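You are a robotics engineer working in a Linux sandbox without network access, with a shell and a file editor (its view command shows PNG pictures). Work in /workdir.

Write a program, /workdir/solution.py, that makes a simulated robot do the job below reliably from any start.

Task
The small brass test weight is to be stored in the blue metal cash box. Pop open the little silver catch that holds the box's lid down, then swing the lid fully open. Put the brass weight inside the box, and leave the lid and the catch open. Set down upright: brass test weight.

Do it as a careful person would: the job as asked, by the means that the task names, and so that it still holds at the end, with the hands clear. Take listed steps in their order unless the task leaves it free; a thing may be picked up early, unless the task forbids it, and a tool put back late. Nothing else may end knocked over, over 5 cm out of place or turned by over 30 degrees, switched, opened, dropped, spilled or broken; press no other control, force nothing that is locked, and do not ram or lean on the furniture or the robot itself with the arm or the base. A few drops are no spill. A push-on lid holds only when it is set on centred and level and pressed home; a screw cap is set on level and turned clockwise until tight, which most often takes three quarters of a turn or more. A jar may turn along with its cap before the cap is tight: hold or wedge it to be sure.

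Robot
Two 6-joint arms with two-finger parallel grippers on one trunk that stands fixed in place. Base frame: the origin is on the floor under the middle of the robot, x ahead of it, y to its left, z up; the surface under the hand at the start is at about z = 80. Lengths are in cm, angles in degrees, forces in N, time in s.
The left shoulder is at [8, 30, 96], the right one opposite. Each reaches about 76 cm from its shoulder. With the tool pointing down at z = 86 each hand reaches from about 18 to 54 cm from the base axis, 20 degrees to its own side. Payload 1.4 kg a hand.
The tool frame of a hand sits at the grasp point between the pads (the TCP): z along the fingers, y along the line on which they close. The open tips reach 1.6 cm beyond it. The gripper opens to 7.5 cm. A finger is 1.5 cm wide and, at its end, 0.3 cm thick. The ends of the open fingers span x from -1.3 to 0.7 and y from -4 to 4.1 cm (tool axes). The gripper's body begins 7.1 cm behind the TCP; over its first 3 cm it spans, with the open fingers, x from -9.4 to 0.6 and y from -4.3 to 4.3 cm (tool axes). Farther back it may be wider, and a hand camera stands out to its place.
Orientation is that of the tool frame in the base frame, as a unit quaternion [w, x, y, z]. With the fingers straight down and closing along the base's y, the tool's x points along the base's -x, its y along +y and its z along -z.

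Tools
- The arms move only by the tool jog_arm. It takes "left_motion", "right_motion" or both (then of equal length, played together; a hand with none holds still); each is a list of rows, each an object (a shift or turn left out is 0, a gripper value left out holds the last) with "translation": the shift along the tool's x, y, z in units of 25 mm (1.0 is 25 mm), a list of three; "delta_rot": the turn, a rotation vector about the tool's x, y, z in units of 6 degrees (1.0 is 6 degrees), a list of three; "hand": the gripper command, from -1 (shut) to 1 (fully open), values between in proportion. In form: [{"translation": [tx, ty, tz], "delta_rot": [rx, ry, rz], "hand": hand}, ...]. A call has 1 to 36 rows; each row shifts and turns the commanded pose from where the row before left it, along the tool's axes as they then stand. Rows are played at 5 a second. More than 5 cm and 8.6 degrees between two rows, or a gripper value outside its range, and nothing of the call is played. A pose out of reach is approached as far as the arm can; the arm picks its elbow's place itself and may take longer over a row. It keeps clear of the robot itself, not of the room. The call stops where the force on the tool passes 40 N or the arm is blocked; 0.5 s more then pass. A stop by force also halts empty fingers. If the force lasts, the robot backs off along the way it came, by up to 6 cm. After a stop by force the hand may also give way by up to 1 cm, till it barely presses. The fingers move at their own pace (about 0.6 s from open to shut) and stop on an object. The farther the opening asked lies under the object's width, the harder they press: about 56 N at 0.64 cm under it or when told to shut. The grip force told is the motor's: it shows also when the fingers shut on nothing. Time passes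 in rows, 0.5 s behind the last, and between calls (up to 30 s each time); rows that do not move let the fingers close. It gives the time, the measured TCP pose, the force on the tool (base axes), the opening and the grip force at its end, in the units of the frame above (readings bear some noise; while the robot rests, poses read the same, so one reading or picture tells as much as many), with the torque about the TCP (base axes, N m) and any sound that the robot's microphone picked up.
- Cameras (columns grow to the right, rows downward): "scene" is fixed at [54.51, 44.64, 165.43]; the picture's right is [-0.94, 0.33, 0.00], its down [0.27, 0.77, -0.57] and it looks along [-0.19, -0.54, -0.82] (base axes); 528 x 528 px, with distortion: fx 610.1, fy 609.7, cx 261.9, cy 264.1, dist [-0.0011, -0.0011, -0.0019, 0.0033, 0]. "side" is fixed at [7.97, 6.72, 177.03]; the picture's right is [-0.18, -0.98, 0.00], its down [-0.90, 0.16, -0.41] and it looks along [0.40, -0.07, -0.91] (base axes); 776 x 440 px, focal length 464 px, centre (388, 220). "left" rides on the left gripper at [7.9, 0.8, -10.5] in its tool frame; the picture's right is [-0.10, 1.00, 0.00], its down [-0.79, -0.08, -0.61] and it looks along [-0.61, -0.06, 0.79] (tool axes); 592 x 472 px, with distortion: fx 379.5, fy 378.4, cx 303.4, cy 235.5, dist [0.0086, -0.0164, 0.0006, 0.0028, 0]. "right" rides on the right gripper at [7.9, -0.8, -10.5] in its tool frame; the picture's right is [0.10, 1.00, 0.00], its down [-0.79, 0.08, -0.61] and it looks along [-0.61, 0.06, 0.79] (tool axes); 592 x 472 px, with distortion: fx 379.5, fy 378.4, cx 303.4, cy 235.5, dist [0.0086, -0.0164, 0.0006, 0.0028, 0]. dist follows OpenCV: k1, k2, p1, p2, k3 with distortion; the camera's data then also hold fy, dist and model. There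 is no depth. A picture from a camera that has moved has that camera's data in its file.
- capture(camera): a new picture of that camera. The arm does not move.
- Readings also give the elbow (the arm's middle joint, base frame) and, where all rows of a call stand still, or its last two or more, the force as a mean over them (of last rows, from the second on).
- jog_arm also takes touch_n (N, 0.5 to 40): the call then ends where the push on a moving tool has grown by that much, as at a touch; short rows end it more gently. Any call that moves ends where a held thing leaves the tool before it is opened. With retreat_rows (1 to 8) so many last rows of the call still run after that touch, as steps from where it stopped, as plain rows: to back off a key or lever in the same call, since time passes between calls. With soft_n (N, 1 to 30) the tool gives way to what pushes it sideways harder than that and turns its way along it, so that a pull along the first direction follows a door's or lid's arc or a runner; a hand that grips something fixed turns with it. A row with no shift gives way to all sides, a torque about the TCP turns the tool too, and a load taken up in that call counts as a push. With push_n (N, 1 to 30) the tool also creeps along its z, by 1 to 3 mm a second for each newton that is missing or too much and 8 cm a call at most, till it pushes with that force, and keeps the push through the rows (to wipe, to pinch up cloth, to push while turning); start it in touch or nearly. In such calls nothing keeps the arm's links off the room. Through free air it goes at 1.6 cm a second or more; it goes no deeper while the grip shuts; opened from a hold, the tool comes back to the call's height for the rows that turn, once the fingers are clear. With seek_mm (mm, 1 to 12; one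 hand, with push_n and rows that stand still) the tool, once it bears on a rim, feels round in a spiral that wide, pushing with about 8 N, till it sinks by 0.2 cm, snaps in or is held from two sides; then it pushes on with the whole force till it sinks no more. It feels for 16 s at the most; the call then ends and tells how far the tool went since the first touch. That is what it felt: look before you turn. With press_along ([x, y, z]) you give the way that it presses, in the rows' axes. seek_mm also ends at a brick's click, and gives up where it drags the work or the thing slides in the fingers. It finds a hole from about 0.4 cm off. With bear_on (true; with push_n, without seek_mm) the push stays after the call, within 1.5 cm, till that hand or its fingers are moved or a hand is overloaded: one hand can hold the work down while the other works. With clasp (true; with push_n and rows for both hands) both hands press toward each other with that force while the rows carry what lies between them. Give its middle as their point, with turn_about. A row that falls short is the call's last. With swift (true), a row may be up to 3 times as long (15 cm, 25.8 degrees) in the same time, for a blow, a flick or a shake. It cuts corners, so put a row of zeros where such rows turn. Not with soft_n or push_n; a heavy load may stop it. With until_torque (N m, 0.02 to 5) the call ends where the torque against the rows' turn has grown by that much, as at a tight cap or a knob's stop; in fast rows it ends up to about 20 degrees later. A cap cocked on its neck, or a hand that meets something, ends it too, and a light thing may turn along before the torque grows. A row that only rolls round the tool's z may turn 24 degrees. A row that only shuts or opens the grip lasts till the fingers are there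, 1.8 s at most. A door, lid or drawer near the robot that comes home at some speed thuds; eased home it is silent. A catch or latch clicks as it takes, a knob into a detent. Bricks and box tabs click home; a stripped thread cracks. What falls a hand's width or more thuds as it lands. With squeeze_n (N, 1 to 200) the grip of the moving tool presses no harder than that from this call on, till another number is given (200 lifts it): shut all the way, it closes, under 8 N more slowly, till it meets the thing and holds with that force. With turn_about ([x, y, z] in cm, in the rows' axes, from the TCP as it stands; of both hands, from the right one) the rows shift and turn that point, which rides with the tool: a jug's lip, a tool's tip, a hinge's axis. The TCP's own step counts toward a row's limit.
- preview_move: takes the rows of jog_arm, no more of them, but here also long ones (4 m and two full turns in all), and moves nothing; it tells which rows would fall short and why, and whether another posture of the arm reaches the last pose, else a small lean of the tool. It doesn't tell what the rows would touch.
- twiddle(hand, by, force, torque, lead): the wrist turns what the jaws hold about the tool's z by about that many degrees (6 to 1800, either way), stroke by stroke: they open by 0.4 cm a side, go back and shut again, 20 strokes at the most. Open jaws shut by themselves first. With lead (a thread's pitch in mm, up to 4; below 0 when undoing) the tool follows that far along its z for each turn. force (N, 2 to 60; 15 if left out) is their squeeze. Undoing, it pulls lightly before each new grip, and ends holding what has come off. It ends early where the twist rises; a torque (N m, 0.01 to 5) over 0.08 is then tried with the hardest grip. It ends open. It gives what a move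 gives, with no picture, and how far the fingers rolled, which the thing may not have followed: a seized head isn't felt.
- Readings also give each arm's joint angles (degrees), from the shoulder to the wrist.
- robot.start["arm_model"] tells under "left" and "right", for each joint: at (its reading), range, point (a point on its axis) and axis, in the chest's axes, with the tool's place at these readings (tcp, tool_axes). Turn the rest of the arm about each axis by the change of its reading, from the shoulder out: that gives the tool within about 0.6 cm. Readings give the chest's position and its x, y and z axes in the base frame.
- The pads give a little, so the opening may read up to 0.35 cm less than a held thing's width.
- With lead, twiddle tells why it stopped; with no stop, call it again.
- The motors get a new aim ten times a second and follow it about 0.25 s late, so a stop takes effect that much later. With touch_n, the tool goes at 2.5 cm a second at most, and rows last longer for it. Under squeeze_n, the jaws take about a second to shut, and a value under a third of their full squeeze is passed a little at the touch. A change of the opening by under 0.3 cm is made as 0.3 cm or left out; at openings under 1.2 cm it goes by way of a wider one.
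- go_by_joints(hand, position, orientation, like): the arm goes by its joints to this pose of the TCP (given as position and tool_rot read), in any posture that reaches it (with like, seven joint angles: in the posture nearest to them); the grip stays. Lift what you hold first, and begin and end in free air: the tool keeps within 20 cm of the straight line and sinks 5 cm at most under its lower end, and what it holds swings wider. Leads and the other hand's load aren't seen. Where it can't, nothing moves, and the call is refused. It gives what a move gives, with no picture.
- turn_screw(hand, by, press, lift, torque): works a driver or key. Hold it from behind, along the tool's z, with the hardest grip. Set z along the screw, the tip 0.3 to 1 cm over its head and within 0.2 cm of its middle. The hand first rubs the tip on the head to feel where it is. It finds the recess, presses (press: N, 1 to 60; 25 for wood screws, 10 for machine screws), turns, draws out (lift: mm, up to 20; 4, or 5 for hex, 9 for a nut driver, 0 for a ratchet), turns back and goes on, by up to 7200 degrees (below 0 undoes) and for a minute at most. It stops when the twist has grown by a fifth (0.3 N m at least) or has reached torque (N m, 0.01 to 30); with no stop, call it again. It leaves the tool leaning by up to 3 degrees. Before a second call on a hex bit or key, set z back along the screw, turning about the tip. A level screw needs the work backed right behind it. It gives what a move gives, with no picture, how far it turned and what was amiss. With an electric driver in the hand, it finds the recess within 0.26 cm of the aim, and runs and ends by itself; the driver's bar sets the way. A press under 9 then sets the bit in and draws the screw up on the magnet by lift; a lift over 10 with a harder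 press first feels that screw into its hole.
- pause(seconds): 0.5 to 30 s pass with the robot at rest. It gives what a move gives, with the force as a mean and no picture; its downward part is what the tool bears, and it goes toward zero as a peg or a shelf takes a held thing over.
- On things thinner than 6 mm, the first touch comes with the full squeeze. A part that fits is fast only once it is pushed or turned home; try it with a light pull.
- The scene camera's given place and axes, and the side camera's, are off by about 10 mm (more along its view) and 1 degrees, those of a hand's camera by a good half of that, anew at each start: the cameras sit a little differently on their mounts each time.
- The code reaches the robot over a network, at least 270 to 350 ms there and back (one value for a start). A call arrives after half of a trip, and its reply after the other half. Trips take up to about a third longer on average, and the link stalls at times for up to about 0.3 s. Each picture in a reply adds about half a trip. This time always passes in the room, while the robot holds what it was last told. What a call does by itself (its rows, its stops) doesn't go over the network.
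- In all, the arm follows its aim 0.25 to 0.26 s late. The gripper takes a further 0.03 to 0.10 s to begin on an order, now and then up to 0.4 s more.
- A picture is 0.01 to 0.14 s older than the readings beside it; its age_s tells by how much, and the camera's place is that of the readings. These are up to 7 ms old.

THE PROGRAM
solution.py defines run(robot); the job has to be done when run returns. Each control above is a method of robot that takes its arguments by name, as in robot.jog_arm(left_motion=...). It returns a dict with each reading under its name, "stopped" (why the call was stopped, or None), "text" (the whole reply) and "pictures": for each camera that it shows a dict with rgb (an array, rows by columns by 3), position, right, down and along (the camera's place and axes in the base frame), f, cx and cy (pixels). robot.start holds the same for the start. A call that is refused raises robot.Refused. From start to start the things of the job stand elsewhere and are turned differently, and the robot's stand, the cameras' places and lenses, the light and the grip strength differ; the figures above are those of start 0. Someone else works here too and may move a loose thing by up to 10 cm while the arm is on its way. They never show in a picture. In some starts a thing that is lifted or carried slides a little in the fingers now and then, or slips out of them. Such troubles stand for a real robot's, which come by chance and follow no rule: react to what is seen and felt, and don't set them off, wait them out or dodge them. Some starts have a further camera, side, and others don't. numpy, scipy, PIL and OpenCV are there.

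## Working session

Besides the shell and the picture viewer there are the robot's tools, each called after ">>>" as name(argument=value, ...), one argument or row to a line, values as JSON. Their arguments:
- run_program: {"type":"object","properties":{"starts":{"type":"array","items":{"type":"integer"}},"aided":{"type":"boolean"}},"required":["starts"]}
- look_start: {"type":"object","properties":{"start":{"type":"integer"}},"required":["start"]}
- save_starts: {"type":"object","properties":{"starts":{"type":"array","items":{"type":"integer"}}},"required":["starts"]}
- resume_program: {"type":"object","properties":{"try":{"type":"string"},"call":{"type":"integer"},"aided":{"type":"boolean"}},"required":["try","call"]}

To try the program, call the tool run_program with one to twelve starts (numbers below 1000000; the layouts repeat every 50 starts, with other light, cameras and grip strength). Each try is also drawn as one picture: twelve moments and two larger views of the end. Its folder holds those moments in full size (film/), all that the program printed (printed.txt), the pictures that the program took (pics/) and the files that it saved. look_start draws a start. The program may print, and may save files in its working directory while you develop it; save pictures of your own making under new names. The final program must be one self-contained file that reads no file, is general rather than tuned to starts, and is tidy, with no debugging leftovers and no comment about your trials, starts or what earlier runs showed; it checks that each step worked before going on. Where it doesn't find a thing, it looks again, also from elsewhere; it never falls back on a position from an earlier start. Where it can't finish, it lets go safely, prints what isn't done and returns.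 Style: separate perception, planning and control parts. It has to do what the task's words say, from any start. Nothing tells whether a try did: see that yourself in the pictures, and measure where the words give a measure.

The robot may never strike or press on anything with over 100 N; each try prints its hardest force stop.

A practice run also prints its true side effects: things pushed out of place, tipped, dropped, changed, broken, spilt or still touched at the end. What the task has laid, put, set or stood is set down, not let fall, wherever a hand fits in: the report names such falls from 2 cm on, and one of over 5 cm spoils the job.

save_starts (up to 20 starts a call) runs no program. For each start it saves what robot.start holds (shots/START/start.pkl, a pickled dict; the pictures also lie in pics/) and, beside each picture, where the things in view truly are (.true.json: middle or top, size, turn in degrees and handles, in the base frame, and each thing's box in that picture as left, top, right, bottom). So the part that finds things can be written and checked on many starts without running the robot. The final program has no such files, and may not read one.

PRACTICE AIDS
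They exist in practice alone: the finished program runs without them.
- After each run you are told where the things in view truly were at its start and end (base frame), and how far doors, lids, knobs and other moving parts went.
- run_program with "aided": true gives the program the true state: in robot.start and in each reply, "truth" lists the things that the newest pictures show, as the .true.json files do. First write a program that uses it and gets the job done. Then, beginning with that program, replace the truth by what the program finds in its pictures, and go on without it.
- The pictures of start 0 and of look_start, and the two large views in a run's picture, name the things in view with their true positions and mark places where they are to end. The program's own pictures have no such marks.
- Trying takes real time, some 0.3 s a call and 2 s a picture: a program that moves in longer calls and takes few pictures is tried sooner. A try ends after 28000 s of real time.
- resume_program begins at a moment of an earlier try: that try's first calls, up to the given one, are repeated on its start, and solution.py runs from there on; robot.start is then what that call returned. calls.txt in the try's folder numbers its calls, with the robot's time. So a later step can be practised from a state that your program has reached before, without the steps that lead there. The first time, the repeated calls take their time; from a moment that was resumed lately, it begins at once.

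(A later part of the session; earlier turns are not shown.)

>>> run_program(
  starts=[175,207,209,214,216,227],
  aided=true,
)

```text
start 175: the program ran to its end; ended at 396 s after 204 calls; force stops 0; side effects: none; picture: runs/033_start175/film.png
truly, at the start (base frame, cm): float box catch middle [66.2, -18.5, 85.5], turned to 0.0 degrees (shut 0.0, open 80.0); float box lid middle [57.8, -16.0, 87.9], turned to -0.0 degrees (shut 0.0, open 105.0); brass test weight middle [43.6, 22.1, 83.0], turned 93.0 degrees; float box middle [57.5, -16.1, 83.7], turned 76.0 degrees; print key middle [71.5, 28.0, 85.8], slid to -0.0 (shut 0.0, open 0.4); onion key middle [71.5, 34.4, 85.8], slid to -0.0 (shut 0.0, open 0.4); lime key middle [71.5, 39.0, 85.8], slid to -0.0 (shut 0.0, open 0.4); scale power switch middle [73.8, 20.8, 85.8], turned to -9.0 degrees (shut 9.0, open -9.0); tare key middle [75.9, 29.0, 85.8], slid to -0.0 (shut 0.0, open 0.4); chilli key middle [75.9, 34.4, 85.8], slid to -0.0 (shut 0.0, open 0.4); label printer middle [74.6, 12.1, 83.6], turned -90.0 degrees; label roll lid middle [79.5, 12.1, 87.6], turned to -0.0 degrees (shut 0.0, open 105.0)
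truly, at the end (base frame, cm): float box catch middle [63.0, -22.0, 84.7], turned to 80.0 degrees (shut 0.0, open 80.0); float box lid middle [46.4, -12.4, 95.8], turned to 105.0 degrees (shut 0.0, open 105.0); brass test weight middle [57.2, -14.7, 83.3], turned -127.0 degrees; float box top [55.3, -17.3, 80.3], turned 63.0 degrees; float box middle [55.3, -17.3, 83.7], turned 63.0 degrees
truly, parts that move: float box catch turns from 0 (shut) to 80 (open) degrees: 0 at the start, 0 to 80 on the way, 80 at the end; float box lid turns from 0 (shut) to 105 (open) degrees: -0 at the start, -0 to 105 on the way, 105 at the end; print key slides from 0 (shut) to 4 (open) mm: -0 at the start, -0 to -0 on the way, -0 at the end; onion key slides from 0 (shut) to 4 (open) mm: -0 at the start, -0 to -0 on the way, -0 at the end; lime key slides from 0 (shut) to 4 (open) mm: -0 at the start, -0 to -0 on the way, -0 at the end; scale power switch turns from 9 (shut) to -9 (open) degrees: -9 at the start, -9 to -9 on the way, -9 at the end; tare key slides from 0 (shut) to 4 (open) mm: -0 at the start, -0 to -0 on the way, -0 at the end; chilli key slides from 0 (shut) to 4 (open) mm: -0 at the start, -0 to -0 on the way, -0 at the end

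start 207: the program ran to its end; ended at 321 s after 171 calls; force stops 0; side effects: none; picture: runs/033_start207/film.png
truly, at the start (base frame, cm): float box catch middle [46.5, -23.7, 85.5], turned to 0.0 degrees (shut 0.0, open 80.0); float box lid middle [52.1, -17.0, 87.9], turned to -0.0 degrees (shut 0.0, open 105.0); brass test weight middle [42.8, 17.9, 83.0], turned -161.0 degrees; float box middle [52.1, -16.7, 83.7], turned -37.0 degrees; scale power switch middle [78.8, 30.8, 85.8], turned to -9.0 degrees (shut 9.0, open -9.0); label printer middle [79.6, 22.1, 83.6], turned -90.0 degrees; avocado key middle [76.5, 53.6, 85.8], slid to -0.0 (shut 0.0, open 0.4)
truly, at the end (base frame, cm): float box catch middle [46.4, -23.7, 84.7], turned to 80.0 degrees (shut 0.0, open 80.0); float box lid middle [58.4, -8.8, 95.8], turned to 105.0 degrees (shut 0.0, open 105.0); brass test weight middle [50.7, -16.2, 83.3], turned -157.0 degrees; float box top [52.3, -16.9, 80.3], turned -36.0 degrees; float box middle [52.3, -16.9, 83.7], turned -36.0 degrees
truly, parts that move: float box catch turns from 0 (shut) to 80 (open) degrees: 0 at the start, 0 to 80 on the way, 80 at the end; float box lid turns from 0 (shut) to 105 (open) degrees: -0 at the start, -0 to 105 on the way, 105 at the end; scale power switch turns from 9 (shut) to -9 (open) degrees: -9 at the start, -9 to -9 on the way, -9 at the end; avocado key slides from 0 (shut) to 4 (open) mm: -0 at the start, -0 to -0 on the way, -0 at the end; dial scale plate slides from -2 (shut) to 21 (open) mm: 0 at the start, 0 to 0 on the way, 0 at the end; label roll lid turns from 0 (shut) to 105 (open) degrees: -0 at the start, -0 to -0 on the way, -0 at the end; print key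 slides from 0 (shut) to 4 (open) mm: -0 at the start, -0 to -0 on the way, -0 at the end; onion key slides from 0 (shut) to 4 (open) mm: -0 at the start, -0 to -0 on the way, -0 at the end

start 209: the program ran to its end; ended at 371 s after 189 calls; force stops 0; side effects: none; picture: runs/033_start209/film.png
truly, at the start (base frame, cm): float box catch middle [63.4, -11.5, 85.5], turned to 0.0 degrees (shut 0.0, open 80.0); float box lid middle [54.7, -12.5, 87.9], turned to -0.0 degrees (shut 0.0, open 105.0); brass test weight middle [39.3, 24.2, 83.0], turned 41.0 degrees; float box middle [54.5, -12.7, 83.7], turned 99.0 degrees; print key middle [71.5, 38.0, 85.8], slid to -0.0 (shut 0.0, open 0.4); scale power switch middle [73.8, 30.8, 85.8], turned to -9.0 degrees (shut 9.0, open -9.0); onion key middle [71.5, 44.4, 85.8], slid to -0.0 (shut 0.0, open 0.4); label printer middle [74.6, 22.1, 83.6], turned -90.0 degrees; lime key middle [71.5, 49.0, 85.8], slid to -0.0 (shut 0.0, open 0.4); tare key middle [75.9, 39.0, 85.8], slid to -0.0 (shut 0.0, open 0.4); chilli key middle [75.9, 44.4, 85.8], slid to -0.0 (shut 0.0, open 0.4); avocado key middle [71.5, 53.6, 85.8], slid to -0.0 (shut 0.0, open 0.4); label roll lid middle [79.5, 22.1, 87.6], turned to -0.0 degrees (shut 0.0, open 105.0); cucumber key middle [75.9, 49.0, 85.8], slid to -0.0 (shut 0.0, open 0.4); tomato key middle [75.9, 53.6, 85.8], slid to -0.0 (shut 0.0, open 0.4)
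truly, at the end (base frame, cm): float box catch middle [60.7, -9.3, 84.7], turned to 80.0 degrees (shut 0.0, open 80.0); float box lid middle [43.6, -18.0, 95.8], turned to 105.0 degrees (shut 0.0, open 105.0); brass test weight middle [50.4, -9.3, 83.3], turned -36.0 degrees; float box top [52.5, -13.2, 80.3], turned 120.0 degrees; float box middle [52.5, -13.2, 83.7], turned 120.0 degrees
truly, parts that move: float box catch turns from 0 (shut) to 80 (open) degrees: 0 at the start, 0 to 80 on the way, 80 at the end; float box lid turns from 0 (shut) to 105 (open) degrees: -0 at the start, -0 to 105 on the way, 105 at the end; print key slides from 0 (shut) to 4 (open) mm: -0 at the start, -0 to -0 on the way, -0 at the end; scale power switch turns from 9 (shut) to -9 (open) degrees: -9 at the start, -9 to -9 on the way, -9 at the end; onion key slides from 0 (shut) to 4 (open) mm: -0 at the start, -0 to -0 on the way, -0 at the end; lime key slides from 0 (shut) to 4 (open) mm: -0 at the start, -0 to -0 on the way, -0 at the end; tare key slides from 0 (shut) to 4 (open) mm: -0 at the start, -0 to -0 on the way, -0 at the end; chilli key slides from 0 (shut) to 4 (open) mm: -0 at the start, -0 to -0 on the way, -0 at the end

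start 214: the program ran to its end; ended at 262 s after 144 calls; force stops 0; side effects: none; picture: runs/033_start214/film.png
truly, at the start (base frame, cm): float box catch middle [51.8, 0.8, 85.5], turned to 0.0 degrees (shut 0.0, open 80.0); float box lid middle [53.4, -7.8, 87.9], turned to -0.0 degrees (shut 0.0, open 105.0); brass test weight middle [41.9, 17.9, 83.0], turned 46.0 degrees; float box middle [53.7, -8.0, 83.7], turned -166.0 degrees; label printer middle [74.6, 17.1, 83.6], turned -90.0 degrees; label roll lid middle [79.5, 17.1, 87.6], turned to -0.0 degrees (shut 0.0, open 105.0)
truly, at the end (base frame, cm): float box catch middle [52.3, 0.5, 84.7], turned to 80.0 degrees (shut 0.0, open 80.0); float box lid middle [56.0, -18.3, 95.8], turned to 105.0 degrees (shut 0.0, open 105.0); brass test weight middle [51.2, -8.4, 83.3], turned 88.0 degrees; float box top [53.8, -8.4, 80.3], turned -166.0 degrees
truly, parts that move: float box catch turns from 0 (shut) to 80 (open) degrees: 0 at the start, 0 to 80 on the way, 80 at the end; float box lid turns from 0 (shut) to 105 (open) degrees: -0 at the start, -0 to 105 on the way, 105 at the end; label roll lid turns from 0 (shut) to 105 (open) degrees: -0 at the start, -0 to -0 on the way, -0 at the end; print key slides from 0 (shut) to 4 (open) mm: -0 at the start, -0 to -0 on the way, -0 at the end; onion key slides from 0 (shut) to 4 (open) mm: -0 at the start, -0 to -0 on the way, -0 at the end; scale power switch turns from 9 (shut) to -9 (open) degrees: -9 at the start, -9 to -9 on the way, -9 at the end; dial scale needle turns from -45 (shut) to 390 (open) degrees: 0.2 at the start, 0.2 to 0.2 on the way, 0.2 at the end; zero key slides from 0 (shut) to 4 (open) mm: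 -0 at the start, -0 to -0 on the way, -0 at the end

start 216: the program ran to its end; ended at 520 s after 262 calls; force stops 0; side effects: none; picture: runs/033_start216/film.png
truly, at the start (base frame, cm): float box catch middle [65.7, -16.5, 85.5], turned to 0.0 degrees (shut 0.0, open 80.0); float box lid middle [58.8, -11.1, 87.9], turned to -0.0 degrees (shut 0.0, open 105.0); brass test weight middle [46.2, 19.0, 83.0], turned -74.0 degrees; float box middle [58.5, -11.1, 83.7], turned 55.0 degrees; print key middle [76.5, 43.0, 85.8], slid to -0.0 (shut 0.0, open 0.4); scale power switch middle [78.8, 35.8, 85.8], turned to -9.0 degrees (shut 9.0, open -9.0); label printer middle [79.6, 27.1, 83.6], turned -90.0 degrees; onion key middle [76.5, 49.4, 85.8], slid to -0.0 (shut 0.0, open 0.4); tare key middle [80.9, 44.0, 85.8], slid to -0.0 (shut 0.0, open 0.4); lime key middle [76.5, 54.0, 85.8], slid to -0.0 (shut 0.0, open 0.4)
truly, at the end (base frame, cm): float box catch middle [62.5, -16.9, 84.7], turned to 80.0 degrees (shut 0.0, open 80.0); float box lid middle [49.3, -2.9, 95.8], turned to 105.0 degrees (shut 0.0, open 105.0); brass test weight middle [61.0, -4.7, 83.3], turned 70.0 degrees; float box top [56.5, -10.2, 80.3], turned 46.0 degrees
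truly, parts that move: float box catch turns from 0 (shut) to 80 (open) degrees: 0 at the start, 0 to 80 on the way, 80 at the end; float box lid turns from 0 (shut) to 105 (open) degrees: -0 at the start, -0 to 105 on the way, 105 at the end; print key slides from 0 (shut) to 4 (open) mm: -0 at the start, -0 to -0 on the way, -0 at the end; scale power switch turns from 9 (shut) to -9 (open) degrees: -9 at the start, -9 to -9 on the way, -9 at the end; onion key slides from 0 (shut) to 4 (open) mm: -0 at the start, -0 to -0 on the way, -0 at the end; tare key slides from 0 (shut) to 4 (open) mm: -0 at the start, -0 to -0 on the way, -0 at the end; lime key slides from 0 (shut) to 4 (open) mm: -0 at the start, -0 to -0 on the way, -0 at the end; zero key slides from 0 (shut) to 4 (open) mm: -0 at the start, -0 to -0 on the way, -0 at the end

start 227: the program ran to its end; ended at 403 s after 201 calls; force stops 0; side effects: none; picture: runs/033_start227/film.png
truly, at the start (base frame, cm): float box catch middle [58.4, -16.1, 85.5], turned to 0.0 degrees (shut 0.0, open 80.0); float box lid middle [50.4, -19.8, 87.9], turned to -0.0 degrees (shut 0.0, open 105.0); brass test weight middle [36.7, 20.3, 83.0], turned 58.0 degrees; float box middle [50.3, -20.1, 83.7], turned 118.0 degrees; print key middle [66.5, 33.0, 85.8], slid to -0.0 (shut 0.0, open 0.4); onion key middle [66.5, 39.4, 85.8], slid to -0.0 (shut 0.0, open 0.4); scale power switch middle [68.8, 25.8, 85.8], turned to -9.0 degrees (shut 9.0, open -9.0); lime key middle [66.5, 44.0, 85.8], slid to -0.0 (shut 0.0, open 0.4); tare key middle [70.9, 34.0, 85.8], slid to -0.0 (shut 0.0, open 0.4); label printer middle [69.6, 17.1, 83.6], turned -90.0 degrees; chilli key middle [70.9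, 39.4, 85.8], slid to -0.0 (shut 0.0, open 0.4); avocado key middle [66.5, 48.6, 85.8], slid to -0.0 (shut 0.0, open 0.4); cucumber key middle [70.9, 44.0, 85.8], slid to -0.0 (shut 0.0, open 0.4); tomato key middle [70.9, 48.6, 85.8], slid to -0.0 (shut 0.0, open 0.4); label roll lid middle [74.5, 17.1, 87.6], turned to -0.0 degrees (shut 0.0, open 105.0); price scale middle [79.8, 37.0, 96.7], turned -90.0 degrees
truly, at the end (base frame, cm): float box catch middle [57.2, -16.7, 84.7], turned to 80.0 degrees (shut 0.0, open 80.0); float box lid middle [40.1, -25.3, 95.8], turned to 105.0 degrees (shut 0.0, open 105.0); brass test weight middle [46.3, -14.3, 83.3], turned 97.0 degrees; float box top [49.0, -20.5, 80.3], turned 119.0 degrees; float box middle [49.0, -20.5, 83.7], turned 119.0 degrees; lime key middle [66.5, 44.0, 85.8], slid to -0.0 (shut 0.0, open 0.4); onion key middle [66.5, 39.4, 85.8], slid to -0.0 (shut 0.0, open 0.4); avocado key middle [66.5, 48.6, 85.8], slid to -0.0 (shut 0.0, open 0.4); print key middle [66.5, 33.0, 85.8], slid to -0.0 (shut 0.0, open 0.4)
truly, parts that move: float box catch turns from 0 (shut) to 80 (open) degrees: 0 at the start, 0 to 80 on the way, 80 at the end; float box lid turns from 0 (shut) to 105 (open) degrees: -0 at the start, -0 to 105 on the way, 105 at the end; print key slides from 0 (shut) to 4 (open) mm: -0 at the start, -0 to -0 on the way, -0 at the end; onion key slides from 0 (shut) to 4 (open) mm: -0 at the start, -0 to -0 on the way, -0 at the end; scale power switch turns from 9 (shut) to -9 (open) degrees: -9 at the start, -9 to -9 on the way, -9 at the end; lime key slides from 0 (shut) to 4 (open) mm: -0 at the start, -0 to -0 on the way, -0 at the end; tare key slides from 0 (shut) to 4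 (open) mm: -0 at the start, -0 to -0 on the way, -0 at the end; chilli key slides from 0 (shut) to 4 (open) mm: -0 at the start, -0 to -0 on the way, -0 at the end
```

```bash
cd /workdir && for s in 175 207 209 214 216 227; do echo "== $s"; grep "PRINT\|pick_up\|put_down\|heard\|Traceback" runs/033_start$s/log.txt | cut -c1-170; grep -m1 -o "edge[0-9][0-9]\.[0-9]" runs/033_start$s/log.txt; done; grep -B9 -m1 pick_up runs/033_start175/log.txt | sed 's/ tip\[[^]]*\]//' | cut -c1-150
```

```text
== 175
#138 pick_up l p36 -0.1 [43.19 22.12] w3.85 strain[ 0.04 -1.91 -0.3   1.33 -3.52  0.06] T[c80.0 l105.0 b55.3,-17.3,63.0 w43.8,22.2,89.6/0]
#160 put_down l p36 -0.2 [46.57  5.67] T[c80.0 l105.0 b55.3,-17.3,63.0 w45.4,5.6,83.0/0]
#178 pick_up r p-18 -0.1 [46.46  5.76] w3.84 strain[ 0.02 -2.17 -0.41 -1.67  0.19  0.03] T[c80.0 l105.0 b55.3,-17.3,63.0 w45.3,5.8,90.7/0]
#201 put_down r p-18 -0.4 [ 57.32 -14.92] T[c80.0 l105.0 b55.3,-17.3,63.0 w57.2,-14.7,83.3/0]
#204 PRINT The weight stands in the open box. T[c80.0 l105.0 b55.3,-17.3,63.0 w57.2,-14.7,83.3/0]
edge34.6
== 207
#121 PRINT A step failed: the right arm was stopped: stopped in row 3 (right hand): the held thing left the tool; the commanded pose is now the measured one. T[c80.0 l105
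#145 pick_up r p-36 -0.8 [41.76 18.34] w3.81 strain[ 0.01 -2.52 -1.18 -2.52 -0.2   0.11] T[c80.0 l105.0 b52.3,-16.9,-36.0 w42.6,17.7,89.4/0]
#168 put_down r p-36 -0.7 [ 50.37 -15.09] T[c80.0 l105.0 b52.3,-16.9,-36.0 w50.7,-16.2,83.3/0]
#171 PRINT The weight stands in the open box. T[c80.0 l105.0 b52.3,-16.9,-36.0 w50.7,-16.2,83.3/0]
edge39.5
== 209
#161 pick_up l p-36 -0.9 [39.65 24.39] w3.84 strain[-0.03 -1.37 -1.31 -2.67  0.27 -0.08] T[c80.0 l105.0 b52.5,-13.2,120.0 w44.9,24.1,90.3/1]
#186 put_down l p-36 -1.4 [50.61 -8.96] T[c80.0 l105.0 b52.5,-13.2,120.0 w50.4,-9.3,83.3/0]
#189 PRINT The weight stands in the open box. T[c80.0 l105.0 b52.5,-13.2,120.0 w50.4,-9.3,83.3/0]
edge36.3
== 214
#117 pick_up l p-30 -0.8 [41.23 17.73] w3.85 strain[-0.04 -1.   -0.51 -0.46 -1.63  0.22] T[c80.0 l105.0 b53.8,-8.4,-166.0 w44.7,17.9,90.4/0]
#141 put_down l p-30 -1.3 [50.47 -8.71] T[c80.0 l105.0 b53.8,-8.4,-166.0 w51.2,-8.4,83.3/0]
#144 PRINT The weight stands in the open box. T[c80.0 l105.0 b53.8,-8.4,-166.0 w51.2,-8.4,83.3/0]
edge34.5
== 216
#125 PRINT A step failed: the fingers have missed their hold on the box. T[c80.0 l-0.0 b56.5,-10.2,46.0 w46.2,19.0,83.0/0]
#182 pick_up r p-42 -1.0 [46.51 18.95] w7.5 strain[0. 0. 0. 0. 0. 0.] T[c80.0 l105.0 b56.5,-10.2,46.0 w52.9,23.4,83.0/0]
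#201 pick_up l p36 -0.2 [54.09 23.53] w3.85 strain[ 0.02 -2.31 -0.58 -0.4  -4.   -0.09] T[c80.0 l105.0 b56.5,-10.2,46.0 w52.0,27.3,90.0/0]
#224 put_down l p36 -0.1 [46.26 12.76] T[c80.0 l105.0 b56.5,-10.2,46.0 w45.8,12.8,83.0/0]
#239 pick_up r p-36 -1.1 [46.52 12.82] w3.8 strain[ 0.1  -1.89 -1.37 -2.24  0.27 -0.15] T[c80.0 l105.0 b56.5,-10.2,46.0 w45.8,12.8,90.1/2]
#259 put_down r p-36 -1.5 [62.22 -4.5 ] T[c80.0 l105.0 b56.5,-10.2,46.0 w61.0,-4.7,83.3/0]
#262 PRINT The weight stands in the open box. T[c80.0 l105.0 b56.5,-10.2,46.0 w61.0,-4.7,83.3/0]
edge40.3
== 227
#173 pick_up r p-30 -1.3 [36.26 20.43] w3.85 strain[-0.   -1.66 -1.6  -1.79 -0.19 -0.05] T[c80.0 l105.0 b49.1,-20.5,119.0 w35.6,16.9,90.2/1]
#198 put_down r p-30 -0.9 [ 45.8 -13.9] T[c80.0 l105.0 b49.0,-20.5,119.0 w46.3,-14.3,83.3/0]
#201 PRINT The weight stands in the open box. T[c80.0 l105.0 b49.0,-20.5,119.0 w46.3,-14.3,83.3/0]
edge30.0
#130  weight left 0.98 [44.59 21.39 83.5 ] up1
#131 play l lag[-0.21 -0.35  0.46] w7.5 T[c80.0 l105.0 b55.3,-17.3,63.0 w43.6,22.1,83.0/0]
#132 play l lag[-0.1  -0.34  0.31] w3.85 T[c80.0 l105.0 b55.3,-17.3,63.0 w43.5,22.1,83.1/0]
#133 play l lag[-0.24  0.13 -1.15] w3.85 T[c80.0 l105.0 b55.3,-17.3,63.0 w43.5,22.2,83.1/0]
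#134 play l lag[ 0.03  0.64 -1.77] w3.85 T[c80.0 l105.0 b55.3,-17.3,63.0 w43.2,22.5,84.0/2]
#135 play l lag[ 0.07  0.51 -1.23] w3.85 T[c80.0 l105.0 b55.3,-17.3,63.0 w43.4,22.5,84.5/2]
#136 play l lag[-0.04  0.23 -0.62] w3.85 T[c80.0 l105.0 b55.3,-17.3,63.0 w43.6,22.3,85.2/1]
#137 play l lag[-0.09  0.21 -0.73] w3.85 T[c80.0 l105.0 b55.3,-17.3,63.0 w43.6,22.3,87.0/0]
#138 play l lag[ 0.01  0.18 -0.65] w3.85 T[c80.0 l105.0 b55.3,-17.3,63.0 w43.8,22.2,89.6/0]
#138 pick_up l p36 -0.1 [43.19 22.12] w3.85 strain[ 0.04 -1.91 -0.3   1.33 -3.52  0.06] T[c80.0 l105.0 b55.3,-17.3,63.0 w43.8,22.2,89.6/0]
```

```bash
cd /workdir && grep -B12 -A6 -m1 PRINT runs/033_start207/log.txt | sed 's/ tip\[[^]]*\]//; s/c80.0 l105.0//' | cut -c1-220; grep -B8 -A4 -m1 PRINT runs/031_start154/log.txt | sed 's/ tip\[[^]]*\]//; s/c80.0 l105.0//' | cut -c1-220; cat runs/032_start169/printed.txt
```

```text
#109 play r lag[-0.07  0.06  0.  ] w7.48 T[ b52.3,-16.9,-36.0 w42.8,17.9,83.0/0]
#110 play r lag[ 0.04 -0.21  0.27] w7.48 T[ b52.3,-16.9,-36.0 w42.8,17.9,83.0/0]
#111  weight right 0.94 [42.95 19.32 83.02] up1
#112 play r lag[-0.29 -0.04  0.43] w7.48 T[ b52.3,-16.9,-36.0 w42.8,17.9,83.0/0]
#113  weight right 0.92 [42.89 18.98 83.38] up1
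#114 play r lag[-0.22 -0.13 -0.4 ] w7.48 T[ b52.3,-16.9,-36.0 w42.8,17.9,83.0/0]
#115 play r lag[-0.34 -0.13 -0.42] w3.85 T[ b52.3,-16.9,-36.0 w42.8,17.8,83.1/0]
#116 play r lag[-0.31 -0.68 -1.46] w3.85 T[ b52.3,-16.9,-36.0 w42.5,17.4,83.1/2]
#117 play r lag[-0.22 -1.2  -2.86] w3.85 T[ b52.3,-16.9,-36.0 w42.2,17.0,83.2/3]
#118 play r lag[-0.25 -0.98 -2.31] w3.85 T[ b52.3,-16.9,-36.0 w42.4,17.4,83.8/2]
#119 play r lag[-0.18 -0.58 -1.81] w3.85 T[ b52.3,-16.9,-36.0 w42.6,17.5,83.8/2]
#120 play r lag[-0.03 -0.44 -1.06] w3.85 T[ b52.3,-16.9,-36.0 w42.7,17.6,84.7/1]
#121 PRINT A step failed: the right arm was stopped: stopped in row 3 (right hand): the held thing left the tool; the commanded pose is now the measured one. T[ b52.3,-16.9,-36.0 w42.6,17.6,83.0/0]
#122 play r lag[0.12 1.73 3.75] w0.0 T[ b52.3,-16.9,-36.0 w42.6,17.6,83.0/0]
#123 play r lag[0.01 0.06 0.34] w0.0 T[ b52.3,-16.9,-36.0 w42.6,17.6,83.0/0]
#124 play r lag[ 0.35  0.27 -0.52] w0.0 T[ b52.3,-16.9,-36.0 w42.6,17.6,83.0/0]
#126 find_box True [ 51.99 -16.27 -36.  ] lid105.0 edge39.5 home[0.1,-1] T[ b52.3,-16.9,-36.0 w42.6,17.6,83.0/0]
#127 play r lag[-0.07  0.03  0.17] w0.0 T[ b52.3,-16.9,-36.0 w42.6,17.6,83.0/0]
#129 find_box True [ 51.99 -16.27 -35.99] lid105.0 edge39.5 home[0.1,-1] T[ b52.3,-16.9,-36.0 w42.6,17.6,83.0/0]
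#196 play l lag[ 0.23 -0.42  0.45] w7.49 T[ b63.6,2.6,11.0 w54.6,33.2,83.0/0]
#197  weight left 0.92 [54.97 34.19 82.53] up1
#198 play l lag[-0.4  -0.03  0.19] w7.49 T[ b63.6,2.6,11.0 w54.6,33.2,83.0/0]
#199  weight left 0.93 [54.56 34.04 82.83] up1
#200 play l lag[ 0.32 -0.04  0.7 ] w7.49 T[ b63.6,2.6,11.0 w54.6,33.2,83.0/0]
#201 play l lag[0.3  0.01 0.61] w7.49 T[ b63.6,2.6,11.0 w54.6,33.2,83.0/0]
#202 play l lag[ 0.25 -0.1   0.46] w3.86 T[ b63.6,2.6,11.0 w54.6,33.2,83.1/0]
#203 play l lag[-0.81  0.2  -1.79] w3.82 T[ b63.6,2.6,11.0 w53.9,33.2,83.1/2]
#204 PRINT A step failed: the left arm was stopped: stopped in row 5 (left hand): the held thing left the tool; the commanded pose is now the measured one. T[ b63.6,2.6,11.0 w53.1,32.7,83.1/0]
#205 play l lag[ 0.41 -0.13  0.79] w2.07 T[ b63.6,2.6,11.0 w53.1,32.7,83.1/0]
#206  load 0.95 shift[ 0.46 -0.07 -0.48] turn[0.   4.13 0.  ] T[ b63.6,2.6,11.0 w53.1,32.7,83.1/0]
#207 play l lag[-1.04  0.1  -1.92] w2.07 T[ b63.6,2.6,11.0 w52.1,32.5,83.1/2]
#208 play l lag[-0.98  0.04 -1.71] w2.07 T[ b63.6,2.6,11.0 w52.1,32.5,85.3/1]
A step failed: the left arm was stopped: stopped in row 6 (left hand): the held thing left the tool; the commanded pose is now the measured one.
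The weight stands in the open box.
```

```bash
cd /workdir && cat src/*.py > solution.py && python3 -c "import solution" && md5sum solution.py && wc -l solution.py && grep -n "truth\|open(\|pickle\|VERBOSE" solution.py; python3 -m pyflakes solution.py 2>&1 | head
```

```text
c62940965dc204b8939f812092cb1fc7  solution.py
2619 solution.py
2333:    def is_catch_open(self):
2338:        if not self.is_catch_open() and scene.lid < 1 and self.tries_left["stroke"] > 0:
2344:            while not self.is_catch_open() and self.may_try("stroke"):
2349:                if len(planner.failed_strokes) % 3 == 2 and not self.is_catch_open():
2400:    def is_lid_open(self):
2405:        while not self.is_lid_open() and self.may_try("swing"):
2418:            if self.is_lid_open():
2589:        if self.scene.find_box(self.fixed_views()) and not self.is_lid_open() and self.tries_left["swing"] > 0:
2593:        checks = {"the catch is not fully open": self.scene.catch > 69, "the lid is not fully open": self.is_lid_open(),
python3.13: No module named pyflakes
```

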